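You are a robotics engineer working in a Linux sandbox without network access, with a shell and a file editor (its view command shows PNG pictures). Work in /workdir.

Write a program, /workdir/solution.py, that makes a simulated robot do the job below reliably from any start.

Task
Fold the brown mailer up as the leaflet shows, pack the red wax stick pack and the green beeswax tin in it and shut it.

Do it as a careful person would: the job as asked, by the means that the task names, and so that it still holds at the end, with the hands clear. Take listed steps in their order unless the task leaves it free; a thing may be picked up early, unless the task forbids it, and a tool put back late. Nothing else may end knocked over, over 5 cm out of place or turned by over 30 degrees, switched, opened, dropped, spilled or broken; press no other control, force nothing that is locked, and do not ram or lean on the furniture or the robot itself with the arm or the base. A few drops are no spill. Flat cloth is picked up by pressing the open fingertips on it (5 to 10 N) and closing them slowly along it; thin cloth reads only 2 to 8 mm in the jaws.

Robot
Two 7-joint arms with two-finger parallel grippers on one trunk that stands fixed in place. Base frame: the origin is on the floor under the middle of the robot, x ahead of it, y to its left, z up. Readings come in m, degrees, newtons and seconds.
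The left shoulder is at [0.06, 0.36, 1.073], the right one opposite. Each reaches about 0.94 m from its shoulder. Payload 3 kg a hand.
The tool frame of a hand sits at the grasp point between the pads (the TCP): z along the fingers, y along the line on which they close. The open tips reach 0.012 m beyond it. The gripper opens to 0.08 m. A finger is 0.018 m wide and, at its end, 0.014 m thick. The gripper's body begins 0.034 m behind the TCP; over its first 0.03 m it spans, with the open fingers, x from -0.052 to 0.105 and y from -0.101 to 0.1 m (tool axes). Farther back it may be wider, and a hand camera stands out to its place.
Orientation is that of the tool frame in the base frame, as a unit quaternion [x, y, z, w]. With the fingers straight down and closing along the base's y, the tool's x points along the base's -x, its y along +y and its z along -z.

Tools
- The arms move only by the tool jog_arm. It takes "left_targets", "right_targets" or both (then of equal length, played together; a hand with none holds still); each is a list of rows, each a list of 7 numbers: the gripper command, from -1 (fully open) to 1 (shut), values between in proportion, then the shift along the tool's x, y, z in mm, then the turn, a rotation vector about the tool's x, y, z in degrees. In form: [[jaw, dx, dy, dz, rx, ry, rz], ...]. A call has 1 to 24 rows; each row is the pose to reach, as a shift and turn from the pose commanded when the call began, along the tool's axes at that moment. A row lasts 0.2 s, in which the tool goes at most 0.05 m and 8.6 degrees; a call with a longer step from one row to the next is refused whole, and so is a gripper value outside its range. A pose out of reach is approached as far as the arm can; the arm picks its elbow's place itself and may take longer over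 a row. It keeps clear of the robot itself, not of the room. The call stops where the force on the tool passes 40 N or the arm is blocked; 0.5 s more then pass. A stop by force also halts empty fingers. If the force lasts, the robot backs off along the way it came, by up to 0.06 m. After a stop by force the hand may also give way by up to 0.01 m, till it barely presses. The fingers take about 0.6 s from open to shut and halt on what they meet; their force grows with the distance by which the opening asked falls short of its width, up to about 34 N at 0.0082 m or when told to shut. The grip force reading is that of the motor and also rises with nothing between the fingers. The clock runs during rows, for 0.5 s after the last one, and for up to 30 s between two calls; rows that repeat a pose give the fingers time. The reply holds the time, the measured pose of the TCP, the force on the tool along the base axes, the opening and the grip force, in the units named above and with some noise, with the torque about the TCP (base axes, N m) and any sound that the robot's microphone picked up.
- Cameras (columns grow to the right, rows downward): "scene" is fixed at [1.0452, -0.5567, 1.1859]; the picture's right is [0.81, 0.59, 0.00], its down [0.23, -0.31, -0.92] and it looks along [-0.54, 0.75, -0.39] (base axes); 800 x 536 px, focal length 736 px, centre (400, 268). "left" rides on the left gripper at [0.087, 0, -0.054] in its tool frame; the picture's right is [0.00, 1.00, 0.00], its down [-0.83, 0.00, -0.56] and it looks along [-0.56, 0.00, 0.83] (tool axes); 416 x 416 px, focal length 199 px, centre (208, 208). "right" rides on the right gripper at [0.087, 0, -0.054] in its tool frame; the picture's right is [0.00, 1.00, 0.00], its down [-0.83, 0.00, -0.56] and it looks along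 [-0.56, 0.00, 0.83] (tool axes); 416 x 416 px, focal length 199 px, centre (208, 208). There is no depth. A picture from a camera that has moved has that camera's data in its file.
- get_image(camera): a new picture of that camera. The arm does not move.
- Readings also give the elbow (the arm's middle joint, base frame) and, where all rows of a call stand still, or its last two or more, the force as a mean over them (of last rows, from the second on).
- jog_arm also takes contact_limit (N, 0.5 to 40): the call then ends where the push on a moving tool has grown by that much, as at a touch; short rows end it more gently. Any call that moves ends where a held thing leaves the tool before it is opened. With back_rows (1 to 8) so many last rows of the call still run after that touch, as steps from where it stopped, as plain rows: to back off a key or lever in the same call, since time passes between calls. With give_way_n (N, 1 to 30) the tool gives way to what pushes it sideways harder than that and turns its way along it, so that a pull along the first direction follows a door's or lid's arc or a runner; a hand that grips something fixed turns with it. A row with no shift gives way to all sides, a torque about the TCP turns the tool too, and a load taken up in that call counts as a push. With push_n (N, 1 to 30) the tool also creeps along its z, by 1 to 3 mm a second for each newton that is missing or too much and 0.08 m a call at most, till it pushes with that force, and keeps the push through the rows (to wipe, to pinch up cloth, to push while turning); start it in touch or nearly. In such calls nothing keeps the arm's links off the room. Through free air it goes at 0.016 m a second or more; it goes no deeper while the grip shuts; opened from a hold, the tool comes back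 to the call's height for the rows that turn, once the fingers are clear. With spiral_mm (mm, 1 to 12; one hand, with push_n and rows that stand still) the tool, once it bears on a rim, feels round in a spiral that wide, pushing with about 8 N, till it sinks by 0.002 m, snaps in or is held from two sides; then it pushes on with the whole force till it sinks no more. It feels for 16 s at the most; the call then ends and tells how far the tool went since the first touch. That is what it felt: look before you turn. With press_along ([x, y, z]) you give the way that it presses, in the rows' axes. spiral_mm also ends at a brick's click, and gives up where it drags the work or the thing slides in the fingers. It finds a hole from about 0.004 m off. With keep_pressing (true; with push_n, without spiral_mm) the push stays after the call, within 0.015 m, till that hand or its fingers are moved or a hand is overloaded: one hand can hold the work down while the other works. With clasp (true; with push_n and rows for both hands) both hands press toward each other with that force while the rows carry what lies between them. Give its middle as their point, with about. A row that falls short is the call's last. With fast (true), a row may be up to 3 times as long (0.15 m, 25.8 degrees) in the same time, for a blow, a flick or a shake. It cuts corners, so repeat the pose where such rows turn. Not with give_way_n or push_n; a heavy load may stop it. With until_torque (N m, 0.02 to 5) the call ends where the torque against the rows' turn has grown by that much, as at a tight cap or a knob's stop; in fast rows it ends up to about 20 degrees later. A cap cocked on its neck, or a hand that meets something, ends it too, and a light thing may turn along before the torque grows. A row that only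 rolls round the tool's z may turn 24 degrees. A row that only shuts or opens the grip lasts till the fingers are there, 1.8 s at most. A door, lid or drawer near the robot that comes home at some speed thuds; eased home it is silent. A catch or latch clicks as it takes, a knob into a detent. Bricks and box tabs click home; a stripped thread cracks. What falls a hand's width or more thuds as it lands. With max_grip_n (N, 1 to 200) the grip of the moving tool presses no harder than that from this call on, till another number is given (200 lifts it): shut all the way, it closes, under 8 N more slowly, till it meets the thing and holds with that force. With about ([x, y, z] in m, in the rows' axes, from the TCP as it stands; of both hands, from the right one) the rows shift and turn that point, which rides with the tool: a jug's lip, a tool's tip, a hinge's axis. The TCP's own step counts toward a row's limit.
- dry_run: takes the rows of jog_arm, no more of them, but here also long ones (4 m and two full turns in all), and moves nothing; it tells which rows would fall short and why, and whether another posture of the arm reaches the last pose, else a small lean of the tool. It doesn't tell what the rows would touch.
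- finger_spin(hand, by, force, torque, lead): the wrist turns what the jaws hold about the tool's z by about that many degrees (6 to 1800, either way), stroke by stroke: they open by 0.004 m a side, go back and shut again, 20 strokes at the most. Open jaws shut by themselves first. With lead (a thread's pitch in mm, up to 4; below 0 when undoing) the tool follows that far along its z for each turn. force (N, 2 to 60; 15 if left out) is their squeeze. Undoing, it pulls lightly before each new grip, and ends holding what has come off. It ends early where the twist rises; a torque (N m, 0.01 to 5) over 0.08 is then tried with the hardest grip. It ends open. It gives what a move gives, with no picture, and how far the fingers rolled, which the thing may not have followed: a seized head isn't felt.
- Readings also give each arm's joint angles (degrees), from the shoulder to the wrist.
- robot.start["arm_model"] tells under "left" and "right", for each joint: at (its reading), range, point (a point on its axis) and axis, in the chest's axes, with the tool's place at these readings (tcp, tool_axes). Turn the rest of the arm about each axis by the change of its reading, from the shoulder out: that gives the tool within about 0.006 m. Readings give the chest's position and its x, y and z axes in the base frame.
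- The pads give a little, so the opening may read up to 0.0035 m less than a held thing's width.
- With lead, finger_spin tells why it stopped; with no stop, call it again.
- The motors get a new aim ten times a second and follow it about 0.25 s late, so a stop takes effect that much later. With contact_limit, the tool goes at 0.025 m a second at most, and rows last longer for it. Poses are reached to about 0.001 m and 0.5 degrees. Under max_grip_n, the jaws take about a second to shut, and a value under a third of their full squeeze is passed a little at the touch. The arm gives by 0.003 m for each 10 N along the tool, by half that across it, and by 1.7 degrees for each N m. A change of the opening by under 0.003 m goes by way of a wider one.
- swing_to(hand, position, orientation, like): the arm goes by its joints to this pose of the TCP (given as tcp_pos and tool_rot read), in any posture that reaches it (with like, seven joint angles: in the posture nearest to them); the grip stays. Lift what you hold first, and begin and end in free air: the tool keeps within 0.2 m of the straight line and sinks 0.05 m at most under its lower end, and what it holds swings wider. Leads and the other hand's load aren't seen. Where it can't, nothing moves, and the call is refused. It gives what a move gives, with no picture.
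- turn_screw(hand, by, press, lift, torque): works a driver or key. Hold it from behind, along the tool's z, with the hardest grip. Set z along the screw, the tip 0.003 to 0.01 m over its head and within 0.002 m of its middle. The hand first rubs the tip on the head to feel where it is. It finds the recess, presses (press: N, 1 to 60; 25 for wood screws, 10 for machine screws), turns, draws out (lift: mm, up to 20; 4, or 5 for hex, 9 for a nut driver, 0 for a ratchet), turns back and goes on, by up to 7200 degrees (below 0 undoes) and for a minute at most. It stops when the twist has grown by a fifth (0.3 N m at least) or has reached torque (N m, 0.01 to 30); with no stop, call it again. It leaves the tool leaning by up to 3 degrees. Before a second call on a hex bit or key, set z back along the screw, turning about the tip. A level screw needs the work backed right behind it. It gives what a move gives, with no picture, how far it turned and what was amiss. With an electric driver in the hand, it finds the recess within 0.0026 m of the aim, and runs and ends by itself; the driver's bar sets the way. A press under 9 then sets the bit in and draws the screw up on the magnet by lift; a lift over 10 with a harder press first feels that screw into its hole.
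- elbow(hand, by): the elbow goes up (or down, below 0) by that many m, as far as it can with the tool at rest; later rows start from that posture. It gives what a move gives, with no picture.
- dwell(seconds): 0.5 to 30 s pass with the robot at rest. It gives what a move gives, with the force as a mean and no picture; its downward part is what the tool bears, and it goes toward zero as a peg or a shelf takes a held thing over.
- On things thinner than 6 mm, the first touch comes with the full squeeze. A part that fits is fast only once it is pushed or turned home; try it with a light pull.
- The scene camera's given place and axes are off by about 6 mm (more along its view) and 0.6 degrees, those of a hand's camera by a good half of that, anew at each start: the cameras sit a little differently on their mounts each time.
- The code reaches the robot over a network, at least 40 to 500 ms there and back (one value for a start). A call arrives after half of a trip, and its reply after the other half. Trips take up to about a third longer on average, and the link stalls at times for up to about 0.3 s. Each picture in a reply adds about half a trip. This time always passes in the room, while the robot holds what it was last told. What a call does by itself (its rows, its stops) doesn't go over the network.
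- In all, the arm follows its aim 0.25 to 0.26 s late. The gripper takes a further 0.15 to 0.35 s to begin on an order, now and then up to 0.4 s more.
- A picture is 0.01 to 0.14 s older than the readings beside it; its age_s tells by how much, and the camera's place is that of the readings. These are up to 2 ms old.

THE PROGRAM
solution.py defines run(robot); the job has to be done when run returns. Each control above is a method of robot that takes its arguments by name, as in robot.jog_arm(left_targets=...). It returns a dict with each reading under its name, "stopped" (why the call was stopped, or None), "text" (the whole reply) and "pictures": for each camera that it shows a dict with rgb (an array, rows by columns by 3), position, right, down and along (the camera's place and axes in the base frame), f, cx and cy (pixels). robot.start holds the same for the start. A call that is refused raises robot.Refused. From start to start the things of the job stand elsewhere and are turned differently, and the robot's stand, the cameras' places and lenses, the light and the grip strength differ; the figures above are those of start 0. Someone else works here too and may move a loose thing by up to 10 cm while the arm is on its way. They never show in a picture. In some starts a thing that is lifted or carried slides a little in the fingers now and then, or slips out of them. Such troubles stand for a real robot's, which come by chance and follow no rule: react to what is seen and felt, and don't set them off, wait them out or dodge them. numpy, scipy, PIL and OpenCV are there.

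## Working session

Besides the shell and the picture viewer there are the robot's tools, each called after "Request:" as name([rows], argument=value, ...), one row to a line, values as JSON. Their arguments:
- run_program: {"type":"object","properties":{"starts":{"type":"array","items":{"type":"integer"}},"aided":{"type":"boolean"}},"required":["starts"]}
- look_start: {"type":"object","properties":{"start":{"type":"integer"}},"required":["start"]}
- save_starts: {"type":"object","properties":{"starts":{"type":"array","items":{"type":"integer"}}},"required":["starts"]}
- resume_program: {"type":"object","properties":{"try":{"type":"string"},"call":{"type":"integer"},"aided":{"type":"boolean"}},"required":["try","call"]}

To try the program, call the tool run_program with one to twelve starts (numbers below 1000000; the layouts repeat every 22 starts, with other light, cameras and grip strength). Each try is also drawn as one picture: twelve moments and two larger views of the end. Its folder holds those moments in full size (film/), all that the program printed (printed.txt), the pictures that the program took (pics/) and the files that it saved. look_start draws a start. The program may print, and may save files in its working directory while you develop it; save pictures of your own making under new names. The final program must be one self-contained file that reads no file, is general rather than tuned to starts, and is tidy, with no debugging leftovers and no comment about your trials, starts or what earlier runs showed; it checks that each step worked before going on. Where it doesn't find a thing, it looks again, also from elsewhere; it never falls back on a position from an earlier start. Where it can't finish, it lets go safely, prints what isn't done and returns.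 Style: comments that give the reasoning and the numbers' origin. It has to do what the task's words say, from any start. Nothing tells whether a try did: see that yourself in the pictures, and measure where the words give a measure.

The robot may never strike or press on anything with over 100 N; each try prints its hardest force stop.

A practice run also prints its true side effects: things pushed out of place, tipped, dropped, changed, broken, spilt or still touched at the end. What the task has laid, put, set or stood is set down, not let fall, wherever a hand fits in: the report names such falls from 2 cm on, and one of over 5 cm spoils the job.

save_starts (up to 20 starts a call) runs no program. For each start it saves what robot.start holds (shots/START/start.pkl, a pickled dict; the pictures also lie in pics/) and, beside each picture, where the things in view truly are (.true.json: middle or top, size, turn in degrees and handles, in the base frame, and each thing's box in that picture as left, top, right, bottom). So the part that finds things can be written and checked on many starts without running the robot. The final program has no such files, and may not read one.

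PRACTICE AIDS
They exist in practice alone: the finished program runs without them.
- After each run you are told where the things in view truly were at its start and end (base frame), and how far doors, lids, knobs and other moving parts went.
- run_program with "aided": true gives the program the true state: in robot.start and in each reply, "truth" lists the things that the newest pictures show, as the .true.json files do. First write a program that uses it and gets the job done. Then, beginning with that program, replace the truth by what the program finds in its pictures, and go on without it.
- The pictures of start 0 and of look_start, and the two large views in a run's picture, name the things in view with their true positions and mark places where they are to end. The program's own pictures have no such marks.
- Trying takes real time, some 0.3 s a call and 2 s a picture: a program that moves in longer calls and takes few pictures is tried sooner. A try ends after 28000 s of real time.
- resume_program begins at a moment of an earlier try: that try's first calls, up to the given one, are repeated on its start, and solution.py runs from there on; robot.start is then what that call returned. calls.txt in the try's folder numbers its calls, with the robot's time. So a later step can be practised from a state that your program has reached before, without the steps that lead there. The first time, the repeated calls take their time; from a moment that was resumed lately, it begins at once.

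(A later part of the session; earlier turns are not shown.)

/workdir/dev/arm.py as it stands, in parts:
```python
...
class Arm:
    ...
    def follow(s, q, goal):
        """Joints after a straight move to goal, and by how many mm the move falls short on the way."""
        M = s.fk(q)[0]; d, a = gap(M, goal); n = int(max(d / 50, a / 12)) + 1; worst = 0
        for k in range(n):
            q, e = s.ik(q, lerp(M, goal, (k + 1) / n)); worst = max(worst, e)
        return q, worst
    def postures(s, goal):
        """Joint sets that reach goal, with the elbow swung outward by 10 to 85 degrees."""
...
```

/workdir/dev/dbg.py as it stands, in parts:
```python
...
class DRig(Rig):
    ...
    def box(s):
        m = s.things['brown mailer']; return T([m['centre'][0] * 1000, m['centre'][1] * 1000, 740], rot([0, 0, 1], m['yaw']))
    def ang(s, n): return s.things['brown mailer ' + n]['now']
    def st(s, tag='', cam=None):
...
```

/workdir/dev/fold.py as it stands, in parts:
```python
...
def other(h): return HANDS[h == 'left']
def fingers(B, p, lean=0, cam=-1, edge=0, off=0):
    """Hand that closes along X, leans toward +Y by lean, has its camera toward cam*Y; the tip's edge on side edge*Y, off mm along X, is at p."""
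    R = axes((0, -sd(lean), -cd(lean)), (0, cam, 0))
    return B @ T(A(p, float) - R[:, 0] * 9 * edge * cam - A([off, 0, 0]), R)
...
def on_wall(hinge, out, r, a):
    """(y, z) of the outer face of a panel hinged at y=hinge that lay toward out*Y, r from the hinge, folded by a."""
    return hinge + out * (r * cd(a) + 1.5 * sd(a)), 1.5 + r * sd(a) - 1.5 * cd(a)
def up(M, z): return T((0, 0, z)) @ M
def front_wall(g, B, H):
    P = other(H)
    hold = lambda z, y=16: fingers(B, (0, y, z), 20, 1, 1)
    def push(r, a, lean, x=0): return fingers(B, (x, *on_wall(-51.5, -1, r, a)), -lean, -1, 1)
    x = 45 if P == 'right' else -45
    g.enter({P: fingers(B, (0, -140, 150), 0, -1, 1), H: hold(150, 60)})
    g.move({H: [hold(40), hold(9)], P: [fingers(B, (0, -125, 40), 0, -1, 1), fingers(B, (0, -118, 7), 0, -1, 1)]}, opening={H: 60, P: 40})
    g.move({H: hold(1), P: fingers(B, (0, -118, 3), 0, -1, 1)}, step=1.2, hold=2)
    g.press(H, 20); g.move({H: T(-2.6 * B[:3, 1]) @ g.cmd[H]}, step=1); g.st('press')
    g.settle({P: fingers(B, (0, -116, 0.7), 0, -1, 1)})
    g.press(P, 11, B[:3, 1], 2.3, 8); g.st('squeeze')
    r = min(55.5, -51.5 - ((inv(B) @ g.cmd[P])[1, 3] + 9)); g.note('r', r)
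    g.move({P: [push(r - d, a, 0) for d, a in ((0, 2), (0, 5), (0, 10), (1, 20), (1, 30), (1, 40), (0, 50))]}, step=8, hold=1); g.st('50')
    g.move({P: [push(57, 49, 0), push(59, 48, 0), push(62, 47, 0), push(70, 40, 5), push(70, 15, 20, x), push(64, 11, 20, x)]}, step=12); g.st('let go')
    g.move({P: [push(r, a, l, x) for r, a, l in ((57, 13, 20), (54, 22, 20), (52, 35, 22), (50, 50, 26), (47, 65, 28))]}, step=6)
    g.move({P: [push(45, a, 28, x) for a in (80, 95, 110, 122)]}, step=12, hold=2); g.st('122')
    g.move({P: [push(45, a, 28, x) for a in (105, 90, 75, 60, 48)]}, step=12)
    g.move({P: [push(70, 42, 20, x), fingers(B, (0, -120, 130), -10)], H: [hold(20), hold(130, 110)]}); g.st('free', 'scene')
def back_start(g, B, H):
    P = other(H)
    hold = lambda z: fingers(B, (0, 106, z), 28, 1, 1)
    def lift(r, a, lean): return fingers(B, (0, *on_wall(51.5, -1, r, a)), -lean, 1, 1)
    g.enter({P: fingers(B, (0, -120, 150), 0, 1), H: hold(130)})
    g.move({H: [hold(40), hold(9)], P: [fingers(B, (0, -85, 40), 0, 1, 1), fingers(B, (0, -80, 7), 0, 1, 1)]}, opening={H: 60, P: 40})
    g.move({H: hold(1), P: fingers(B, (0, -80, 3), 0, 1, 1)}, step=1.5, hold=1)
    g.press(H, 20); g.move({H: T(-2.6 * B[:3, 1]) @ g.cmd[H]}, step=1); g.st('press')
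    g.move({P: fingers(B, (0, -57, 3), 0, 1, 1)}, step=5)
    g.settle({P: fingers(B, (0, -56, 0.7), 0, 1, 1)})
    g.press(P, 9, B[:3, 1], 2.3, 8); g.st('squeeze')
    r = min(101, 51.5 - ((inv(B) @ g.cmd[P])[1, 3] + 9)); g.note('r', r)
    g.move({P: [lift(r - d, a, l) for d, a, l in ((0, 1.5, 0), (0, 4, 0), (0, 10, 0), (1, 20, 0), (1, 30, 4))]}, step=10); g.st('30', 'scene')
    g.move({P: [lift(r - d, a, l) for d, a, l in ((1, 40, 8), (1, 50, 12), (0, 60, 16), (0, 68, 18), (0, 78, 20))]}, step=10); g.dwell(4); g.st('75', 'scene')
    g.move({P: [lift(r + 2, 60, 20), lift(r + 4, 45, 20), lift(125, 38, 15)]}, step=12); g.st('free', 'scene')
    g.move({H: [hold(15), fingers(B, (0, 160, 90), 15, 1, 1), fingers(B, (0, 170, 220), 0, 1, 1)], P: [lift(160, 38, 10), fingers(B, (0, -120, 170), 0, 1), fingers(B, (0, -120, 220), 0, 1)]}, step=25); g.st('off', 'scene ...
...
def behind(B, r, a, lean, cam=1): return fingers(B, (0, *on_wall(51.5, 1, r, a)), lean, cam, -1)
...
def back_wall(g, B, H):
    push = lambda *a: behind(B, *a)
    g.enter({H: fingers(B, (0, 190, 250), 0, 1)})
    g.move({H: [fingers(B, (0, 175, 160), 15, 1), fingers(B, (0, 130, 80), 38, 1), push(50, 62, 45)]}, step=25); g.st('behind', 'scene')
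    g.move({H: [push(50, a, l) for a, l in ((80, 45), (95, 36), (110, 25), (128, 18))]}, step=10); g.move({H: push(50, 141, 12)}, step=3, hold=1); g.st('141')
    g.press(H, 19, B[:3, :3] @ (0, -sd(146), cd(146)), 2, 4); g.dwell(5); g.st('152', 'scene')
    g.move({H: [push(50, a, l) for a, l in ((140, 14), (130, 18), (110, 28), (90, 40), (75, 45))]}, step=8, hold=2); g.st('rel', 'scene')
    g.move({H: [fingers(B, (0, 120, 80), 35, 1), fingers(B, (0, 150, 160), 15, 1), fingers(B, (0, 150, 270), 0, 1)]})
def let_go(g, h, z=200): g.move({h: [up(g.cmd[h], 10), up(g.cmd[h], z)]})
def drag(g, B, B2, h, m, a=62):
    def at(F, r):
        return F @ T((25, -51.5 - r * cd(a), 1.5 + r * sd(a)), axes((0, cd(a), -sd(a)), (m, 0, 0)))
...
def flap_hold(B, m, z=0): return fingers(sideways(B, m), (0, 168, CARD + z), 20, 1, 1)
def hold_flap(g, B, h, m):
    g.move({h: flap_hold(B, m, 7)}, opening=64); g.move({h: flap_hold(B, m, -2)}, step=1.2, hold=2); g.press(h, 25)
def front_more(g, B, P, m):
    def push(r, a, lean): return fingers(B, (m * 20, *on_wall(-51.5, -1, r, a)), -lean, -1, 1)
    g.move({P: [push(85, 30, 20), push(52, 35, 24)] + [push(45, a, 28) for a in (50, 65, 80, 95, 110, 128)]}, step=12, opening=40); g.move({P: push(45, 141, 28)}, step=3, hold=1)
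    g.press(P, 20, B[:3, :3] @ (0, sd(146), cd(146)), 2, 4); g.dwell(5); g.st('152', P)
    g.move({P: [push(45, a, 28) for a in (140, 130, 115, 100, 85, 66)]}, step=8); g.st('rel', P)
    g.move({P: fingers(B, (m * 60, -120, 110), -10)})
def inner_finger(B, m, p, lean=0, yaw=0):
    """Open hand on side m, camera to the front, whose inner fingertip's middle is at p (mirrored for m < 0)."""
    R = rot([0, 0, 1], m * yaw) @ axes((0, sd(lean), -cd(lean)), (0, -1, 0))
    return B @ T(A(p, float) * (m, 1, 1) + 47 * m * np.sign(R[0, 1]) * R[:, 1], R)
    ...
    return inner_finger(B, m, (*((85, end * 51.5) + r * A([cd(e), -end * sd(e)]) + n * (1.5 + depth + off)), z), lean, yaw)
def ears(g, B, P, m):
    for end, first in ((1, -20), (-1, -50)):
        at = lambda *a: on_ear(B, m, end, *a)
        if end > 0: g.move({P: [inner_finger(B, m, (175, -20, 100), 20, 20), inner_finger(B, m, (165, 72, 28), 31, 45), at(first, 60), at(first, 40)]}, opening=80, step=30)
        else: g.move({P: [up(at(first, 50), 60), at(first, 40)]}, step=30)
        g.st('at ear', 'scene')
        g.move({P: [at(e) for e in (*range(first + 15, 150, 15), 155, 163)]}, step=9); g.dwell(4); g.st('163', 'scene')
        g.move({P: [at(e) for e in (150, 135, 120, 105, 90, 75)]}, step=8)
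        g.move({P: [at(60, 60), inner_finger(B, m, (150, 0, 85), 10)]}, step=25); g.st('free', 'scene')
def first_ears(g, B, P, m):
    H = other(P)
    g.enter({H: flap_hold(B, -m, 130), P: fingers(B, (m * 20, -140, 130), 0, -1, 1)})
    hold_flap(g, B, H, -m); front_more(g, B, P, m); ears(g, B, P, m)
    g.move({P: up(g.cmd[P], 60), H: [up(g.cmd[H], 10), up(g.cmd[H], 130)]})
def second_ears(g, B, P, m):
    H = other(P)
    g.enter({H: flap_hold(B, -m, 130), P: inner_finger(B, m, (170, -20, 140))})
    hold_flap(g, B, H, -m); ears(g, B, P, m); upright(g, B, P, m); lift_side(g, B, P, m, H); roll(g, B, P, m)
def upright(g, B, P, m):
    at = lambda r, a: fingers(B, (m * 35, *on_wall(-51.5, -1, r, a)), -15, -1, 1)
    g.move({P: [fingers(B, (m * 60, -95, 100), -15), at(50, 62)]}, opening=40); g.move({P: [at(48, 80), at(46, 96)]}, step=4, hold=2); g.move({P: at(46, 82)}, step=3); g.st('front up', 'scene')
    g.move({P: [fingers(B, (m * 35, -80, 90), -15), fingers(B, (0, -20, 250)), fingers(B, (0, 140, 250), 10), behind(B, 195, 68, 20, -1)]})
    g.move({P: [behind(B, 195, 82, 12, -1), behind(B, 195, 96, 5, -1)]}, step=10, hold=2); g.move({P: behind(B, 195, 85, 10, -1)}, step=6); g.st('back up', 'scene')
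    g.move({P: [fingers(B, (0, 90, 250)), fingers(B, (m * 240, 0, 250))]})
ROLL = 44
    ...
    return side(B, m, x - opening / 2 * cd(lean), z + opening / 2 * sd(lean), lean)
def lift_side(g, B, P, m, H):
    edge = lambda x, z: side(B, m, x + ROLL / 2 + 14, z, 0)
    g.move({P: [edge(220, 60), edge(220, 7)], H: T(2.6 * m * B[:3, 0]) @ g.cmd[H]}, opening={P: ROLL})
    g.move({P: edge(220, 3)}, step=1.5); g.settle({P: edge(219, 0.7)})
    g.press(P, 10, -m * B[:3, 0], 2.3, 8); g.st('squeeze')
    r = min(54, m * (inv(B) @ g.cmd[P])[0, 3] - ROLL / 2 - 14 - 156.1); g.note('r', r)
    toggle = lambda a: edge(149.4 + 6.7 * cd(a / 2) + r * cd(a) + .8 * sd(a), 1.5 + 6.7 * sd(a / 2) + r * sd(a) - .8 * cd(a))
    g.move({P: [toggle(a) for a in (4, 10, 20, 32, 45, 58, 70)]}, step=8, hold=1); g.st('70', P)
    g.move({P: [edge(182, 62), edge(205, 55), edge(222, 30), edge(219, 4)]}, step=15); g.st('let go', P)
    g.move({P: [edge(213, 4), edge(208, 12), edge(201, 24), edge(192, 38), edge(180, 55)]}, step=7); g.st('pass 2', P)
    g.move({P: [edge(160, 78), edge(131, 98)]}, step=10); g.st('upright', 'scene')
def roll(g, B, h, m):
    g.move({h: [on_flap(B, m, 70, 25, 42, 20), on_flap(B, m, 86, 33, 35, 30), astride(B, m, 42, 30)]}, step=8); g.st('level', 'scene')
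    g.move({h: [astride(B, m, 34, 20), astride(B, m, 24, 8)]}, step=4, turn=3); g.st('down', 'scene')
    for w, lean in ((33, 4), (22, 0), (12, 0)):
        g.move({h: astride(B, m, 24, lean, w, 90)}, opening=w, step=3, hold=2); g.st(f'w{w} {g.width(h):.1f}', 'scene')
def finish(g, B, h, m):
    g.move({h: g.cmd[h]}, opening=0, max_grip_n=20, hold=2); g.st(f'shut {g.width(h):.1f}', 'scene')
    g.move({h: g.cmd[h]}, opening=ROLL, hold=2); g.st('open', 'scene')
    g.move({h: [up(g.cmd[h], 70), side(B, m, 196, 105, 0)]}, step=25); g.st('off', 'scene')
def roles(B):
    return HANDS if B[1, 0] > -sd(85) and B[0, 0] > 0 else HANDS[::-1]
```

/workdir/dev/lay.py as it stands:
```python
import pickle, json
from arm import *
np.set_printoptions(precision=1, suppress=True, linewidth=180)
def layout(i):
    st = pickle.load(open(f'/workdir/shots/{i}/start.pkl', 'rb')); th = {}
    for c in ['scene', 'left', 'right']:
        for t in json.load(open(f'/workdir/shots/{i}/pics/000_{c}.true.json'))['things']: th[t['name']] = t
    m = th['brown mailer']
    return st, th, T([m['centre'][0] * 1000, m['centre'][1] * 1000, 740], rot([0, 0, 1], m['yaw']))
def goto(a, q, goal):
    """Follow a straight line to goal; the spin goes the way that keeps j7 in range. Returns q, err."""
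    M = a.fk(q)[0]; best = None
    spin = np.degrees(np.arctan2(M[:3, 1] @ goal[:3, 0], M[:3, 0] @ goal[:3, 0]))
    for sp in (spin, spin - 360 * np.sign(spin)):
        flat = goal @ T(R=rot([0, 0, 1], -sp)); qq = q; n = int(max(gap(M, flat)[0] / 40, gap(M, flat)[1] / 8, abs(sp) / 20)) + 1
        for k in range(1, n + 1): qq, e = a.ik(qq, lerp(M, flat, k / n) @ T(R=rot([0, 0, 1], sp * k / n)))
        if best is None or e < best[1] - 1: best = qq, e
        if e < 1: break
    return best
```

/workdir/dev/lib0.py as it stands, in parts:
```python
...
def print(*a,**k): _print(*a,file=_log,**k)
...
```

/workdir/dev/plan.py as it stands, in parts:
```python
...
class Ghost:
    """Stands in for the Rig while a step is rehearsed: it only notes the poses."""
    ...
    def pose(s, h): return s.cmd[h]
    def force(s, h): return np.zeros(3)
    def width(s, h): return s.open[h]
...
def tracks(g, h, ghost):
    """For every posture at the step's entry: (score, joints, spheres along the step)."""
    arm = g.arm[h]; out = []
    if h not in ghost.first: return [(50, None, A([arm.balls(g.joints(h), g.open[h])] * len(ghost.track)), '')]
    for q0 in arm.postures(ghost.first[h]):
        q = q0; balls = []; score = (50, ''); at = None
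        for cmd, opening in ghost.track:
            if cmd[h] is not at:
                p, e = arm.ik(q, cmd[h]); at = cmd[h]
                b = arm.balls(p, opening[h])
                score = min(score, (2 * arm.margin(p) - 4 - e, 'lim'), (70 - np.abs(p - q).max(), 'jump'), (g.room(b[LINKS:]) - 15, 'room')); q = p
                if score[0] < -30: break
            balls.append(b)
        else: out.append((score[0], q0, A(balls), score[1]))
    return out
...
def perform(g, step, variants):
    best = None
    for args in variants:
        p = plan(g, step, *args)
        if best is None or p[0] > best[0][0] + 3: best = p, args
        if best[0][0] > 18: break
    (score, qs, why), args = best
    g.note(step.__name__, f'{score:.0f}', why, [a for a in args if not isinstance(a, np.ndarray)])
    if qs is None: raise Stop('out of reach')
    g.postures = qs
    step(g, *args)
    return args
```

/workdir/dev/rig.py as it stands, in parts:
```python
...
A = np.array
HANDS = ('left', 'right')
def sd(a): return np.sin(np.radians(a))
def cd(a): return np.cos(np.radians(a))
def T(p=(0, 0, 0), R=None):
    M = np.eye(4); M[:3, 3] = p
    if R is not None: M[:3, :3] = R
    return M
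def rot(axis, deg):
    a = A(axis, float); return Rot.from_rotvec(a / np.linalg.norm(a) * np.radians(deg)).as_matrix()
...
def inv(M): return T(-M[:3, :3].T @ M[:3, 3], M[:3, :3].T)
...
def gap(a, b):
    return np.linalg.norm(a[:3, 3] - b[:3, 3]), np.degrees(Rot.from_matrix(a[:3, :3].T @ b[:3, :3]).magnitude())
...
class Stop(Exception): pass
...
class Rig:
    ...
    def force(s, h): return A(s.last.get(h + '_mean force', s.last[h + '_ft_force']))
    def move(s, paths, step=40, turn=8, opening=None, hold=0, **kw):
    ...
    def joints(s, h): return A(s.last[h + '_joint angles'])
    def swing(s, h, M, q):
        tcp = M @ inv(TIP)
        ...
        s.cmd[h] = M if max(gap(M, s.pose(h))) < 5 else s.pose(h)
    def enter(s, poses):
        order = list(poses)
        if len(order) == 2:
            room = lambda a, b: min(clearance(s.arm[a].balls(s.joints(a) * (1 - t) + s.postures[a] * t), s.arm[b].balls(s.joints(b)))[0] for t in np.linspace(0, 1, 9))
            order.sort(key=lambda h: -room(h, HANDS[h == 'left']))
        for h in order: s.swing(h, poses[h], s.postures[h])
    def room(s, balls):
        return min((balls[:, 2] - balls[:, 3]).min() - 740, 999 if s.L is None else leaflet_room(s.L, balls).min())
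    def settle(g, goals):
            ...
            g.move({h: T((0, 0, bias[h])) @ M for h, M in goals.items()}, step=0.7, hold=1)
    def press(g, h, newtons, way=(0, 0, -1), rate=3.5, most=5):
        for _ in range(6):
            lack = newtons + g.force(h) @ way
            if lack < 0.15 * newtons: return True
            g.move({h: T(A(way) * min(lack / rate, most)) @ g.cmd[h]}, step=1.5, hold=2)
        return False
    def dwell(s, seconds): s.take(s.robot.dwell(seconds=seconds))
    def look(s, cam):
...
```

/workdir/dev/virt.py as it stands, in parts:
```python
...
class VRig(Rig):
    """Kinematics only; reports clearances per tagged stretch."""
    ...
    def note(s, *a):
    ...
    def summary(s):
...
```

```bash
cd /workdir; dev/L 100 230
```

```text
== 035_start16 19:31:26
front_wall 34 L 50 R 45lim c 39 sw [40, 40] ['left']
[9] 18s press l(0.4,8.1,5.8|-6,4,21) r(-0.4,-128,2.6|1,-0,0)  box(0,0,1) 0 t0
  [11] STOP stopped in row 2 (right hand): limit at 40 N 
[14] 26s squeeze l(1.3,7.9,5.9|-9,3,24) r(0.2,-121,1.4|0,-11,2)  box(1,-1,1) 0 t0
r 55.5
  [15] STOP stopped in row 3 (left hand): limit at 40 N 
[17] 32s 50 l(1.8,8.5,5.7|-2,5,23) r(-0.5,-98,43|0,0,-1)  box(2,3,1) 0 t0
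[18] 35s let go l(1.8,8.4,5.7|-3,5,23) r(46,-123,8.8|0,0,1)  box(2,3,1) 0 t0
[20] 40s 122 l(1.8,8.3,5.7|-2,5,23) r(45,-37,36|-0,0,-0)  box(2,3,1) 0 t0
[23] 44s free l(-0.2,101,133|-0,-1,1) r(-0.2,-121,130|-1,-0,1)  box(1,2,2) 0 t0?
back_start 33 L 29lim R 50 c 34 sw [69, 39] ['left']
[31] 60s press l(0.4,99,7.0|-6,4,16) r(-0.6,-89,3.4|0,-0,-0)  box(0,0,2) 0 t0
  [32] STOP stopped in row 4 (right hand): limit at 40 N 
[38] 70s squeeze l(1.2,99,7.1|-5,5,17) r(0.4,-66,3.1|-0,-12,24)  box(1,-0,1) 0 t0
r 101
  [39] STOP stopped in row 3 (right hand): limit at 40 N 
[42] 76s 30 l(1.0,99,7.1|-2,3,18) r(-0.6,-46,49|-0,-0,-0)  box(1,-0,1) 0 t0?
[45] 84s 75 l(1.1,99,7.1|-3,3,17) r(-0.7,20,97|-1,-0,-0)  box(1,-0,1) 0 t0?
[47] 86s free l(1.1,99,7.1|-5,3,20) r(-1.1,-57,74|-0,-0,0)  box(1,-0,1) 0 t0?
[49] 90s off l(0.1,161,221|0,-0,0) r(-0.4,-121,220|-0,-0,0)  box(1,-0,2) 0 t0?
back_more 12 L 45room R 30lim c 7 sw [40, 69] ['left', 1, 1]
[59] 109s side l(-0.4,199,241|-0,-1,-0) r(177,7.2,5.7|-4,-5,24)  box(0,0,2) 0 t0?
[63] 120s 126 l(1.1,-50,157|-1,-0,-0) r(177,7.4,5.7|-4,-6,23)  box(0,0,2) 0 t0?
[65] 125s free l(0.5,190,249|-0,-1,0) r(177,7.5,5.7|-4,-7,25)  box(0,0,2) 0 t0?
back_wall 36 L 37lim R 50 c 73 sw [40] ['left']
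[68] 129s behind l(1.7,83,38|0,1,1) r(178,7.5,5.8|-3,-6,24)  box(0,0,2) 0 t0?
[70] 135s 141 l(0.4,23,32|0,0,-0) r(178,7.5,5.8|-3,-5,23)  box(0,0,2) 0 t0
[78] 151s 152 l(0.2,8.8,13|0,1,1) r(178,7.6,5.8|-3,-5,23)  box(0,0,2) 0 t0?
[80] 155s rel l(-0.0,71,43|0,-0,-0) r(178,7.8,5.8|-3,-5,23)  box(0,0,2) 0 t0?
[83] 159s walls l(0.2,149,270|0,-1,0) r(177,5.0,197|0,0,1)  box(0,0,2) 0 t0?
drag 36 L 50 R 50 c 138 sw [36] ['right', 1]
[86] 166s pinched l(-0.0,149,270|-0,0,-0) r(24,-70,36|0,0,0)  box(0,0,2) 0 t0
[88] 171s dragged l(-0.2,150,270|0,0,-0) r(-5.1,-52,37|1,0,-0)  box(0,0,2) 0 t0?
[91] 174s CHECKPOINT dragged l(0.0,149,270|-1,-0,0) r(-18,-65,132|0,-0,0)  box(0,0,2) 0 t0?
first_ears 33 L 47lim R 24lim c 91 sw [41, 39] ['right', 1]
[107] 213s 152 l(-160,-0.1,5.6|-3,5,24) r(20,-12,7.4|-0,-0,2)  box(0,0,1) 0 t0?
[109] 216s rel l(-160,0.1,5.7|-3,6,24) r(20,-80,39|0,-0,-0)  box(0,0,2) 0 t0?
[112] 222s at ear l(-160,-0.0,5.7|-2,5,24) r(153,110,26|1,-0,0)  box(0,0,2) 0 t0?
[115] 232s 163 l(-160,-0.1,5.7|-3,4,24) r(101,30,24|-0,-1,0)  box(1,-1,2) 0 t0?
[118] 237s free l(-160,-0.2,5.7|-4,5,24) r(197,0.1,84|0,-0,0)  box(1,-1,2) 0 t0?
[120] 240s at ear l(-160,-0.2,5.7|-3,3,25) r(148,-90,23|0,-0,-0)  box(1,-1,2) 0 t0?
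[124] 252s 163 l(-160,-0.4,5.7|-2,4,24) r(101,-30,23|-0,1,-0)  box(1,-1,2) 0 t0?
[127] 257s free l(-160,-0.4,5.7|-1,4,24) r(198,-0.3,85|-0,-1,-0)  box(1,-1,2) 0 t0?
[129] 259s CHECKPOINT ears l(-160,1.5,127|1,1,-1) r(197,1.0,145|-0,-0,-1)  box(0,0,2) 0 t0?
second_ears -9 L -8lim R 50 c 6 sw [12, 54] ['left', -1]
[137] 280s at ear l(-152,108,24|-0,-0,-0) r(160,0.6,5.8|-4,-8,21)  box(0,0,2) 0 t0?
[140] 290s 163 l(-101,30,25|-1,-1,-1) r(160,0.9,5.8|-4,-7,21)  box(0,0,2) 0 t0?
[143] 296s free l(-197,0.1,84|1,-0,-0) r(160,0.8,5.9|-3,-5,21)  box(0,0,2) 0 t0?
[145] 299s at ear l(-147,-91,24|0,0,0) r(160,0.9,5.9|-3,-5,22)  box(0,0,2) 0 t0?
[149] 310s 163 l(-101,-29,22|0,0,-1) r(160,1.0,5.9|-3,-4,20)  box(0,0,2) 0 t0?
[152] 315s free l(-198,0.7,84|-0,1,-0) r(160,1.1,5.9|-4,-5,19)  box(1,1,2) 0 t0?
[156] 322s front up l(-34,-68,45|-0,0,0) r(160,1.1,5.9|-2,-4,21)  box(1,1,2) 0 t0?
[160] 330s back up l(0.3,78,196|-0,-0,-0) r(161,1.2,5.9|-2,-5,19)  box(1,1,2) 0 t0?
  [162] STOP stopped in row 7 (left hand): limit at 40 N 
  [164] STOP stopped in row 1 (left hand): limit at 40 N 
[165] 340s failed l(-255,-21,18|1,-0,4) r(160,0.7,6.2|0,2,2)  box(-1,1,2) 0 t0?
```

```bash
cd /workdir/dev; python3 - <<'EOF'
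s=open('rig.py').read()
s=s.replace("def press(g, h, newtons, way=(0, 0, -1), rate=3.5, most=5):","def press(g, h, newtons, way=(0, 0, -1), rate=3.5, most=5, step=0.7):").replace("@ g.cmd[h]}, step=1.5, hold=2)","@ g.cmd[h]}, step=step, hold=2)")
s=s.replace("        for h in order: s.swing(h, poses[h], s.postures[h])","        for h in order:\n            if h in s.direct: s.move({h: poses[h]})\n            else: s.swing(h, poses[h], s.postures[h])")
open('rig.py','w').write(s)
s=open('plan.py').read()
s=s.replace("    for q0 in arm.postures(ghost.first[h]):","    near, e = arm.follow(g.joints(h), ghost.first[h])\n    for q0 in [near] * (e < 1 and gap(g.cmd[h], ghost.first[h])[1] < 50) + arm.postures(ghost.first[h]):".replace("(e < 1 and gap(g.cmd[h], ghost.first[h])[1] < 50)","int(e < 1 and gap(g.cmd[h], ghost.first[h])[1] < 50)"))
s=s.replace("    g.postures = qs\n","    g.postures = qs; ghost = Ghost(g); step(ghost, *args)\n    g.direct = [h for h in qs if np.abs(g.arm[h].follow(g.joints(h), ghost.first[h])[0] - qs[h]).max() < 0.1 and gap(g.cmd[h], ghost.first[h])[1] < 50]\n")
s=s.replace("    def force(s, h): return np.zeros(3)","    def force(s, h): return np.full(3, 5.)")
open('plan.py','w').write(s)
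s=open('fold.py').read()
def cut(s,a,b,new): i=s.index(a); j=s.index(b,i); return s[:i]+new+s[j:]
s=s.replace("def front_wall(g, B, H):",'''def toggle(g, P, edge, way, arc, away):
    """edge: the tip against the panel's end on the table; way: along the panel; arc(d): the path after the tip went d beyond edge."""
    for _ in range(3):
        g.move({P: [T((0, 0, 7) - 6 * way) @ edge]}, step=20); g.move({P: T((0, 0, 3) - 5 * way) @ edge}, step=1.5)
        g.settle({P: T((0, 0, 0.7) - 3.5 * way) @ edge})
        g.press(P, 10, way, 2.3, 8); d = (g.cmd[P] - edge)[:3, 3] @ way; g.st(f'squeeze {d:.1f}')
        path = arc(np.clip(d, 3, 7))
        g.move({P: path[:3]}, step=2); g.move({P: path[3:]}, step=8, hold=1); g.st('toggled', P)
        if np.linalg.norm(g.force(P)) > 2: return
        g.move({P: away}, step=15)
    raise Stop('a panel would not rise')
def front_wall(g, B, H):''')
s=cut(s,"    g.move({H: hold(1), P: fingers(B, (0, -118, 3)","    g.move({P: [push(57, 49, 0)",'''    g.move({H: hold(1)}, step=1.2, hold=2)
    g.press(H, 20); g.move({H: T(-2.6 * B[:3, 1]) @ g.cmd[H]}, step=1); g.st('press')
    toggle(g, P, fingers(B, (0, -111.5, 0), 0, -1, 1), B[:3, 1], lambda d: [push(60 - d - k, a, 0) for k, a in ((0, 2), (0, 5), (0, 10), (0.5, 20), (0.5, 30), (0, 40), (-1, 50))], [push(75, 45, 0), push(75, 10, 0)])
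''')
s=cut(s,"    g.move({H: hold(1), P: fingers(B, (0, -80, 3)","    g.move({P: [lift(r + 2, 60, 20)",'''    g.move({H: hold(1)}, step=1.2, hold=1)
    g.press(H, 20); g.move({H: T(-2.6 * B[:3, 1]) @ g.cmd[H]}, step=1); g.st('press')
    toggle(g, P, fingers(B, (0, -53, 0), 0, 1, 1), B[:3, 1], lambda d: [lift(104.5 - d - k, a, l) for k, a, l in ((0, 1.5, 0), (0, 3, 0), (0, 6, 0), (0, 12, 0), (1, 20, 0), (1, 30, 4))], [lift(140, 25, 0), lift(140, 4, 0)])
    r = np.hypot(*((inv(B) @ g.cmd[P] @ A([9, 0, 0, 1]))[1:3] - (51.5, 1.5))); g.note('r', r)
    g.move({P: [lift(r + d, a, l) for d, a, l in ((0, 40, 8), (0, 50, 12), (1, 60, 16), (1, 68, 18), (1, 78, 20))]}, step=10); g.dwell(4); g.st('75', 'scene')
''')
s=s.replace("lift(r + 2, 60, 20), lift(r + 4, 45, 20)","lift(r + 3, 60, 20), lift(r + 5, 45, 20)")
s=cut(s,"def front_more","    g.press(P, 20",'''def front_more(g, B, P, m):
    def push(r, a, lean): return fingers(B, (m * 20, *on_wall(-51.5, -1, r, a)), -lean, -1, 1)
    g.enter({other(P): flap_hold(B, -m, 130), P: fingers(B, (m * 20, -140, 130), 0, -1, 1)})
    hold_flap(g, B, other(P), -m)
    g.move({P: [push(85, 30, 20), push(52, 35, 24)] + [push(45, a, 28) for a in (50, 65, 80, 95, 110, 128)]}, step=12, opening=40); g.move({P: push(45, 141, 28)}, step=3, hold=1)
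''')
s=s.replace("sd(146), cd(146)), 2, 4)","sd(146), cd(146)), 2, 4, 1.5)")
s=cut(s,"def ears(g, B, P, m):","    for end, first",'''def ears(g, B, P, m, hold=False):
    g.enter({P: inner_finger(B, m, (175, -20, 120), 10, 10), **({other(P): flap_hold(B, -m, 130)} if hold else {})})
    if hold: hold_flap(g, B, other(P), -m)
''')
s=cut(s,"def first_ears","def upright","")
s=s.replace("    g.move({P: [fingers(B, (m * 60, -95, 100), -15), at(50, 62)]}","    g.enter({P: fingers(B, (m * 60, -95, 110), -15)})\n    g.move({P: at(50, 62)}")
s=s.replace("    g.move({P: [fingers(B, (m * 35, -80, 90), -15), fingers(B, (0, -20, 250)), fingers(B, (0, 140, 250), 10), behind(B, 195, 68, 20, -1)]})","    g.move({P: [fingers(B, (m * 35, -80, 90), -15), fingers(B, (0, -20, 250))]})\ndef upright2(g, B, P, m):\n    g.enter({P: fingers(B, (0, 60, 260))})\n    g.move({P: [fingers(B, (0, 140, 250), 10), behind(B, 195, 68, 20, -1)]})")
s=s.replace("fingers(B, (m * 240, 0, 250))]})","fingers(B, (m * 200, 20, 250))]})")
s=cut(s,"    g.move({P: [edge(220, 60), edge(220, 7)], H","    g.move({P: [edge(182, 62)",'''    g.enter({P: edge(220, 140)})
    g.move({P: edge(223, 30), H: T(2.6 * m * B[:3, 0]) @ g.cmd[H]}, opening={P: ROLL})
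    arc = lambda d: [edge(149.4 + 6.7 * cd(a / 2) + (57.9 - d) * cd(a) + .8 * sd(a), 1.5 + 6.7 * sd(a / 2) + (57.9 - d) * sd(a) - .8 * cd(a)) for a in (2, 5, 10, 20, 32, 45, 58, 70)]
    toggle(g, P, edge(214, 0), -m * B[:3, 0], arc, [edge(205, 60), edge(225, 30)])
''')
s=s.replace("def roll(g, B, h, m):\n","    roll(g, B, P, m)\ndef roll(g, B, h, m):\n").replace("def lift_side(g, B, P, m, H):\n","def lift_side(g, B, P, m):\n    H = other(P)\n")
s=s.replace("H: T(2.6 * m * B[:3, 0]) @ g.cmd[H]}, opening={P: ROLL})","}, opening=ROLL)\n    if g.real: g.move({H: T(2.6 * m * B[:3, 0]) @ g.cmd[H]}, step=1)")
s=s.replace("def let_go(g, h, z=200): g.move({h: [up(g.cmd[h], 10), up(g.cmd[h], z)]})","def let_go(g, h, z=200): g.move({h: [up(g.cmd[h], d) for d in (2, 5, 10, z)]})")
open('fold.py','w').write(s)
EOF
cat > exp.py <<'EOF'
from dbg import *
from fold import *
def fresh(g):
    g.look('scene'); g.B=g.box(); return g.B
def need(g,name,lo,hi=200):
    if not lo<=g.ang(name)<=hi: raise Stop(f'{name} {g.ang(name)}')
def walls(g):
    B=fresh(g)
    perform(g, front_wall, [(B, h) for h in roles(B)]); B=fresh(g)
    perform(g, back_start, [(B, h) for h in roles(B)]); B=fresh(g); need(g,'back wall',20)
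    args = perform(g, back_more, [(B, h, m * (1 if h == 'left' else -1), cam) for cam in (1,-1) for m in (1, -1) for h in roles(B)])
    perform(g, back_wall, [args[:2]]); let_go(g, other(args[1])); B=fresh(g); g.st('CHECKPOINT walls'); need(g,'back wall',75)
def place(g):
    B=fresh(g); B2=T((566,-55,740),rot([0,0,1],-90))
    perform(g, drag, [(B,B2,h,m,g.ang('front wall')) for h in HANDS[::-1] for m in (1,-1)]); B=fresh(g); g.st('CHECKPOINT dragged')
def ears1(g):
    B=fresh(g); perform(g, front_more, [(B,'right',1)]); perform(g, ears, [(B,'right',1)]); let_go(g,'left',130); B=fresh(g); g.st('CHECKPOINT ears')
    need(g,'right back ear',70); need(g,'right front ear',70)
def ears2(g):
    B=fresh(g); perform(g, ears, [(B,'left',-1,True)]); g.st('CHECKPOINT ears2'); need(g,'left back ear',70); need(g,'left front ear',70)
def side1(g):
    B=fresh(g); perform(g, upright, [(B,'left',-1)]); perform(g, upright2, [(B,'left',-1)])
    perform(g, lift_side, [(B,'left',-1)]); g.st('CHECKPOINT rolled'); finish(g,B,'left',-1)
def run(robot):
    g=DRig(robot)
    for f in (walls,place,ears1,ears2,side1): f(g)
EOF
cat > v2.py <<'EOF'
import sys,time
from virt import *
from fold import *
g=VRig(16); B=g.B; B2=T((566,-55,740),rot([0,0,1],-90)); g.force=lambda h:np.full(3,5.)
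def P(*a):
    t=time.time(); r=perform(g,*a); print(g.why,'||',g.summary(),f'{time.time()-t:.1f}s'); return r
P(front_wall,[(B,'left')]); P(back_start,[(B,'left')]); a=P(back_more,[(B,'left',1,1),(B,'left',1,-1)]); P(back_wall,[a[:2]]); let_go(g,'right')
P(drag,[(B,B2,h,m,60) for h in HANDS[::-1] for m in (1,-1)]); B=B2
P(front_more,[(B,'right',1)]); P(ears,[(B,'right',1)]); let_go(g,'left',130); P(ears,[(B,'left',-1,True)]); P(upright,[(B,'left',-1)]); P(upright2,[(B,'left',-1)]); P(lift_side,[(B,'left',-1)])
EOF
python3 v2.py
```

```text
front_wall 34 L 50 R 45lim c 39 sw [40, 40] ['left'] || c 21 box/finger@122 | leaf 138 lcam@free | tab 29 lcam@press | lim 25 r4@free |  1.3s
back_start 33 L 29lim R 50 c 35 sw [69, 39] ['left'] || c 25 box/cam@toggled | leaf 82 lcam@press | tab 14 lcam@press | lim 17 l2@press |  1.4s
back_more 12 L 47room R 30lim c 7 sw [40, 69] ['left', 1, 1] || c 17 body/fork@126 | leaf -4 lcam@126 | tab 29 rcam@side | lim 17 r2@side |  1.7s
back_wall 36 L 37lim R 50 c 72 sw [40] ['left'] || c 52 body/box@141 | leaf 70 lcam@behind | tab 12 lcam@behind | lim 17 r2@swingl |  0.5s
drag 36 L 50 R 45lim c 142 sw [57] ['right', 1, 60] || c 94 body/body@pinched | leaf 179 lcam@pinched | tab 31 rcam@pinched | lim 17 r2@pinched |  0.2s
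front_more 32 L 50 R 25lim c 90 sw [36, 85] ['right', 1] || c 66 box/body@152 | leaf 98 lcam@152 | tab 29 lcam@152 | lim 14 r2@swingr |  0.6s
ears 36 L 50 R 35lim c 158 sw [40] ['right', 1] || c 128 box/body@163 | leaf 98 lcam@swingr | tab 28 rcam@at ear | lim 19 r2@swingr |  0.9s
ears 35 L 33room R 50 c 158 sw [55, 40] ['left', -1, True] || c 128 body/box@163 | leaf 15 lbody@at ear | tab 28 lcam@free | lim 19 l7@free |  1.6s
upright 36 L 34lim R 50 c 88 sw [41] ['left', -1] || c 90 body/box@front up | leaf 141 lbody@swingl | tab 29 rcam@swingl | lim 19 l7@front up |  0.2s
upright2 35 L 25lim R 50 c 94 sw [40] ['left', -1] || c -23 wrist/box@back up | leaf 129 lbody@end | tab -22 lbody@back up | lim 0 l2@back up | e 386 l@end 0.3s
lift_side 35 L 50 R 50 c 131 sw [40] ['left', -1] || c 73 fork/box@swingl | leaf -28 lbody@swingl | tab -8 lbox@swingl | lim 0 l2@swingl |  0.6s
```

```bash
cd /workdir/dev; cat > v3.py <<'EOF'
import sys,time
from virt import *
from fold import *
g=VRig(16); B=g.B; B2=T((566,-55,740),rot([0,0,1],-90)); g.force=lambda h:np.full(3,5.)
B=B2
def P(*a):
    t=time.time(); r=perform(g,*a); print(g.why,'||',g.summary(),f'{time.time()-t:.1f}s',g.direct,g.postures,g.q['left']); return r
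P(ears,[(B,'left',-1,True)]); P(upright,[(B,'left',-1)])
st=g.st; g.st=lambda t='',c=None:(print(t,g.q['left']),st(t,c))
P(upright2,[(B,'left',-1)]); print(g.arm['left'].range.T)
EOF
python3 v3.py; grep -n "def upright2" -A6 fold.py
```

```text
ears 33 L 33room R 50 c 158 sw [55, 40] ['left', -1, True] || c 128 body/box@163 | leaf 15 lbody@at ear | tab 28 lcam@free | lim 19 l7@free |  2.4s [] {'left': array([-56.6,  56.8,  78.4, 131.6, -80.2,  55.5,  61.6]), 'right': array([-62.8,  42.2,  71.2, 133.4, -35.9,  34.8, -57.2])} [-49.8  65.3  75.4 126.4 -87.9  61.5  75.4]
upright 36 L 34lim R 50 c 88 sw [41] ['left', -1] || c 90 body/box@front up | leaf 141 lbody@swingl | tab 29 rcam@swingl | lim 19 l7@front up |  0.2s [] {'left': array([-27. ,  44. ,  69.4, 129.9, -78.5,  49.2,  95.2])} [-19.1  49.5  77.1  99.6 -50.5  74.   70. ]
swingl [ -5.5  46.2  59.6  82.3 -40.2  74.4  57. ]
back up [ 41.5  98.9  22.3   6.  -20.8 129.6  26.7]
end [ 33.1  99.    9.    6.  -37.3 161.   -5.7]
upright2 35 L 25lim R 50 c 94 sw [40] ['left', -1] || c -23 wrist/box@back up | leaf 129 lbody@end | tab -22 lbody@back up | lim 0 l2@back up | e 386 l@end 0.4s [] {'left': array([ -5.5,  46.2,  59.6,  82.3, -40.2,  74.4,  57. ])} [ 33.1  99.    9.    6.  -37.3 161.   -5.7]
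[[-164.  -99. -164.    6. -164.  -33. -209.]
 [ 164.   99.  164.  174.  164.  179.  119.]]
121:def upright2(g, B, P, m):
122-    g.enter({P: fingers(B, (0, 60, 260))})
123-    g.move({P: [fingers(B, (0, 140, 250), 10), behind(B, 195, 68, 20, -1)]})
124-    g.move({P: [behind(B, 195, 82, 12, -1), behind(B, 195, 96, 5, -1)]}, step=10, hold=2); g.move({P: behind(B, 195, 85, 10, -1)}, step=6); g.st('back up', 'scene')
125-    g.move({P: [fingers(B, (0, 90, 250)), fingers(B, (m * 200, 20, 250))]})
126-ROLL = 44
127-def side(B, m, x, z, lean, y=-22):
```

```bash
cd /workdir/dev; python3 - <<'EOF'
s=open('fold.py').read()
def cut(s,a,b,new): i=s.index(a); j=s.index(b,i); return s[:i]+new+s[j:]
s=cut(s,"def upright2","ROLL = 44",'''def upright2(g, B, P, m):
    at = lambda y, z: fingers(B, (m * 25, y, z), -8, -1, -1)
    g.enter({P: at(20, 235)})
    g.move({P: [at(135, 235), at(135, 185)]})
    g.move({P: [at(85, 195), at(33, 195)]}, step=12, hold=2); g.move({P: at(66, 195)}, step=6); g.st('back up', 'scene')
    g.move({P: [at(75, 240), fingers(B, (m * 200, 0, 240))]})
''')
open('fold.py','w').write(s)
EOF
python3 v2.py | tail -3
```

```text
upright 36 L 34lim R 50 c 88 sw [41] ['left', -1] || c 90 body/box@front up | leaf 141 lbody@swingl | tab 29 rcam@swingl | lim 19 l7@front up |  0.2s
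upright2 37 L 50 R 50 c 114 sw [40] ['left', -1] || c 117 body/wrist@swingl | leaf 188 lbody@back up | tab 29 rcam@swingl | lim 41 l2@back up |  0.2s
lift_side 37 L 50 R 50 c 131 sw [36] ['left', -1] || c 106 body/box@w22 22.0 | leaf 81 lbody@squeeze -3.5 | tab 29 rcam@squeeze -3.5 | lim 36 l2@level |  0.4s
```

Request:
run_program(starts=[16], aided=true)

```text
start 16: the program ran to its end; ended at 80 s after 44 calls; force stops 0; side effects: kit box back is still touched; kit box front is still touched; picture: runs/036_start16/film.png
truly, at the start (base frame, m): brown mailer middle [0.532, -0.045, 0.741], turned -43.0 degrees; red wax stick pack middle [0.471, 0.191, 0.748], turned 27.0 degrees; brown mailer inside top [0.534, -0.042, 0.743], turned -43.0 degrees; green beeswax tin middle [0.334, 0.148, 0.749], turned -48.0 degrees; brown mailer right front ear middle [0.556, -0.177, 0.741], turned to -0.0 degrees (shut 90.0, open 0.0); brown mailer front wall middle [0.476, -0.105, 0.741], turned to 0.0 degrees (shut 90.0, open 0.0); brown mailer right outer wall middle [0.619, -0.126, 0.741], turned to -0.0 degrees (shut 90.0, open 0.0); brown mailer right wall top middle [0.644, -0.149, 0.741], turned to -0.0 degrees (shut 90.0, open 0.0); brown mailer right inner wall middle [0.668, -0.171, 0.741], turned to -0.0 degrees (shut 90.0, open 0.0); brown mailer left lid wing middle [0.569, 0.142, 0.741], turned to 0.0 degrees (shut 90.0, open 0.0); brown mailer left back ear middle [0.507, 0.087, 0.741], turned to 0.0 degrees (shut 90.0, open 0.0); brown mailer right back ear middle [0.665, -0.059, 0.741], turned to 0.0 degrees (shut 90.0, open 0.0); mailer leaflet middle [0.778, 0.236, 0.887], turned -47.0 degrees; brown mailer left inner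 wall middle [0.395, 0.081, 0.741], turned to -0.0 degrees (shut 90.0, open 0.0); brown mailer left front ear middle [0.398, -0.032, 0.741], turned to -0.0 degrees (shut 90.0, open 0.0); brown mailer back wall middle [0.587, 0.015, 0.741], turned to -0.0 degrees (shut 90.0, open 0.0)
truly, at the end (base frame, m): brown mailer middle [0.537, -0.041, 0.741], turned -43.0 degrees; red wax stick pack middle [0.471, 0.191, 0.748], turned 27.0 degrees; brown mailer inside top [0.54, -0.038, 0.743], turned -43.0 degrees; green beeswax tin middle [0.334, 0.148, 0.749], turned -48.0 degrees; brown mailer front wall middle [0.5, -0.081, 0.771], turned to 83.0 degrees (shut 90.0, open 0.0); brown mailer back wall middle [0.593, 0.019, 0.741], turned to -0.1 degrees (shut 90.0, open 0.0); brown mailer lid middle [0.648, 0.078, 0.741], turned to 0.1 degrees (shut 90.0, open 0.0); brown mailer left front ear middle [0.421, -0.008, 0.77], turned to 0.0 degrees (shut 90.0, open 0.0); brown mailer right front ear middle [0.579, -0.154, 0.77], turned to 0.0 degrees (shut 90.0, open 0.0); brown mailer right back ear middle [0.671, -0.055, 0.742], turned to 0.1 degrees (shut 90.0, open 0.0); brown mailer left back ear middle [0.514, 0.091, 0.742], turned to 0.1 degrees (shut 90.0, open 0.0); brown mailer right lid wing middle [0.721, 0.01, 0.742], turned to 0.1 degrees (shut 90.0, open 0.0); brown mailer left lid wing middle [0.576, 0.146, 0.742], turned to 0.1 degrees (shut 90.0, open 0.0); brown mailer left outer wall middle [0.45, 0.04, 0.742], turned to 0.2 degrees (shut 90.0, open 0.0); brown mailer right outer wall middle [0.624, -0.122, 0.742], turned to 0.1 degrees (shut 90.0, open 0.0); brown mailer tuck flap middle [0.7, 0.134, 0.742], turned to -0.0 degrees (shut 90.0, open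 0.0)
truly, parts that move: brown mailer right front ear turns from 90 (shut) to 0 (open) degrees: -0 at the start, -0 to -0 on the way, 0 at the end; brown mailer front wall turns from 90 (shut) to 0 (open) degrees: 0 at the start, 0 to 119.1 on the way, 83 at the end; brown mailer right outer wall turns from 90 (shut) to 0 (open) degrees: -0 at the start, -0 to 0.2 on the way, 0.1 at the end; brown mailer right wall top turns from 90 (shut) to 0 (open) degrees: -0 at the start, -0 to -0 on the way, -0 at the end; brown mailer right inner wall turns from 90 (shut) to 0 (open) degrees: -0 at the start, -0 to -0 on the way, -0 at the end; brown mailer left lid wing turns from 90 (shut) to 0 (open) degrees: 0 at the start, 0 to 0.1 on the way, 0.1 at the end; brown mailer left back ear turns from 90 (shut) to 0 (open) degrees: 0 at the start, 0 to 0.1 on the way, 0.1 at the end; brown mailer right back ear turns from 90 (shut) to 0 (open) degrees: 0 at the start, 0 to 0.1 on the way, 0.1 at the end
failed
```

```bash
cd /workdir; dev/L 100 250
```

```text
== 036_start16 19:38:31
front_wall 34 L 50 R 45lim c 39 sw [40, 40] ['left']
[8] 17s press l(0.6,7.5,5.8|-6,5,17) r(-0.7,-128,6.6|-1,-1,-1)  box(0,0,1) 0 t0
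[13] 25s squeeze 2.8 l(0.8,7.4,5.8|-4,5,17) r(-0.8,-121,0.7|0,-13,6)  box(1,-1,1) 0 t0
[16] 30s toggled l(1.6,8.3,5.9|-4,6,17) r(-0.2,-99,46|-0,-0,0) F=16? box(1,1,1) 0 t0?
[22] 40s squeeze 5.3 l(1.8,8.0,5.9|-3,5,16) r(0.2,-118,0.3|-0,-13,3) F=15 box(1,1,1) 0 t0
[25] 45s toggled l(1.9,8.1,5.9|-2,6,17) r(0.3,-98,42|0,-3,-2) F=52? box(1,1,1) 0 t0?
[26] 48s let go l(1.9,7.9,5.9|-4,6,17) r(45,-123,9.6|0,-0,0) F=23 box(1,1,1) 0 t0
[28] 53s 122 l(1.9,7.9,5.9|-2,5,17) r(44,-38,37|0,-2,2) F=119 box(1,1,1) 0 t0
[31] 57s free l(0.3,101,133|-0,-0,0) r(0.3,-120,130|-0,0,-1) F=61? box(1,-0,2) 0 t0?
back_start 33 L 29lim R 50 c 34 sw [69, 39] ['left']
[40] 75s press l(0.3,98,7.0|-5,2,18) r(-0.4,-90,7.2|2,1,1) F=57 box(-0,6,2) 0 t0
  [43] SHORT [array([-27.,  80.,  64.,  94., -50.,  58., -86.]), array([ -30.,   51.,   56.,  128.,  -72.,   42., -149.])]
[44] 79s failed l(0.4,98,7.0|-5,5,18) r(-0.2,-63,15|0,-5,36) F=83? box(-0,6,1) 0 t0?
```

```bash
cd /workdir/dev; python3 - <<'EOF'
s=open('fold.py').read()
def cut(s,a,b,new): i=s.index(a); j=s.index(b,i); return s[:i]+new+s[j:]
s=cut(s,"def toggle","def front_wall",'''def toggle(g, P, edge, way, arc, away, far=6):
    """edge: the tip against the panel's end on the table; way: along the panel; arc(d): the path with the tip d beyond edge."""
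    at = lambda z, back: T((0, 0, z) - back * way) @ edge
    for _ in range(3):
        g.move({P: at(7, far)}, step=20); g.move({P: at(3, far)}, step=1.5)
        if far > 6: g.move({P: at(3, 5)}, step=6)
        g.settle({P: at(0.7, 3.5)})
        g.press(P, 10, way, 2.3, 8); d = (g.cmd[P] - edge)[:3, 3] @ way; g.st(f'squeeze {d:.1f}')
        d = d + 1.5 if g.real else 4.5; path = arc(d)
        g.move({P: path[:3]}, step=2); g.move({P: path[3:]}, step=8, hold=1); g.st('toggled', P)
        if np.linalg.norm(g.force(P)) > 2: return d
        g.move({P: away}, step=15)
    raise Stop('a panel would not rise')
''')
s=cut(s,"    toggle(g, P, fingers(B, (0, -111.5","    g.move({P: [push(r, a, l, x)",'''    r = 60 - toggle(g, P, fingers(B, (0, -111.5, 0), 0, -1, 1), B[:3, 1], lambda d: [push(60 - d, a, 0) for a in (2, 5, 10, 20, 30, 38)], [push(75, 40, 0), push(75, 10, 0)])
    g.move({P: [push(r, 45, 0), push(r + 1, 51, 0), push(r + 3, 51, 0), push(62, 49, 0), push(70, 40, 5), push(70, 15, 20, x), push(64, 11, 20, x)]}, step=12); g.st('let go')
''')
s=s.replace("(80, 95, 110, 122)]}, step=12, hold=2); g.st('122')","(80, 95, 110, 125, 134)]}, step=10, hold=6); g.st('134')").replace("for a in (105, 90, 75, 60, 48)]}, step=12)","for a in (120, 105, 90, 75, 58)]}, step=12)").replace("push(70, 42, 20, x), fingers(B, (0, -120, 130), -10)","push(70, 52, 20, x), fingers(B, (0, -120, 130), -10)")
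s=s.replace("P: [fingers(B, (0, -85, 40), 0, 1, 1), fingers(B, (0, -80, 7), 0, 1, 1)]}","P: [fingers(B, (0, -100, 70), 0, 1, 1), fingers(B, (0, -100, 10), 0, 1, 1)]}")
s=cut(s,"    toggle(g, P, fingers(B, (0, -53","    g.move({P: [lift(r + d",'''    r = 104.5 - toggle(g, P, fingers(B, (0, -53, 0), 0, 1, 1), B[:3, 1], lambda d: [lift(104.5 - d, a, l) for a, l in ((1.5, 0), (3, 0), (6, 0), (12, 0), (20, 0), (30, 4))], [lift(150, 25, 0), lift(152, 4, 0)], 46)
''')
s=cut(s,"    arc = lambda d: [edge(149.4","    g.move({P: [edge(182, 62)",'''    arc = lambda d, angles=(2, 5, 10, 20, 32, 45): [edge(149.4 + 6.7 * cd(a / 2) + (57.9 - d) * cd(a) + .8 * sd(a), 1.5 + 6.7 * sd(a / 2) + (57.9 - d) * sd(a) - .8 * cd(a)) for a in angles]
    d = toggle(g, P, edge(214, 0), -m * B[:3, 0], arc, [edge(215, 50), edge(225, 30)])
    g.move({P: arc(d, (58, 70))}, step=8, hold=1); g.st('70', P)
''')
open('fold.py','w').write(s)
EOF
python3 v2.py | cut -c1-150
```

```text
front_wall 33 L 50 R 45lim c 27 sw [27, 40] ['left'] || c 14 box/body@134 | leaf 138 lcam@free | tab 29 lcam@press | lim 25 r4@free |  1.3s
back_start 33 L 29lim R 50 c 34 sw [69, 39] ['left'] || c 31 box/cam@toggled | leaf 82 lcam@press | tab 14 lcam@press | lim 17 l2@press |  1.5s
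back_more 12 L 47room R 30lim c 7 sw [40, 69] ['left', 1, 1] || c 17 body/fork@126 | leaf -4 lcam@126 | tab 29 rcam@side | lim 17 r2@side |  2.2s
back_wall 36 L 37lim R 50 c 72 sw [40] ['left'] || c 52 body/box@141 | leaf 70 lcam@behind | tab 12 lcam@behind | lim 17 r2@swingl |  0.9s
drag 36 L 50 R 45lim c 142 sw [57] ['right', 1, 60] || c 94 body/body@pinched | leaf 179 lcam@pinched | tab 31 rcam@pinched | lim 17 r2@pinched |  0.6
front_more 32 L 50 R 25lim c 90 sw [36, 85] ['right', 1] || c 66 box/body@152 | leaf 98 lcam@152 | tab 29 lcam@152 | lim 14 r2@swingr |  1.4s
ears 36 L 50 R 35lim c 158 sw [40] ['right', 1] || c 128 box/body@163 | leaf 98 lcam@swingr | tab 28 rcam@at ear | lim 19 r2@swingr |  1.2s
ears 35 L 33room R 50 c 158 sw [55, 40] ['left', -1, True] || c 128 body/box@163 | leaf 15 lbody@at ear | tab 28 lcam@free | lim 19 l7@free |  2.5s
upright 36 L 34lim R 50 c 88 sw [41] ['left', -1] || c 90 body/box@front up | leaf 141 lbody@swingl | tab 29 rcam@swingl | lim 19 l7@front up |  0.3s
upright2 37 L 50 R 50 c 114 sw [40] ['left', -1] || c 117 body/wrist@swingl | leaf 188 lbody@back up | tab 29 rcam@swingl | lim 41 l2@back up |  0.3s
lift_side 37 L 50 R 50 c 131 sw [36] ['left', -1] || c 106 body/box@w22 22.0 | leaf 80 lbody@squeeze -3.5 | tab 29 rcam@squeeze -3.5 | lim 36 l2@level
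```

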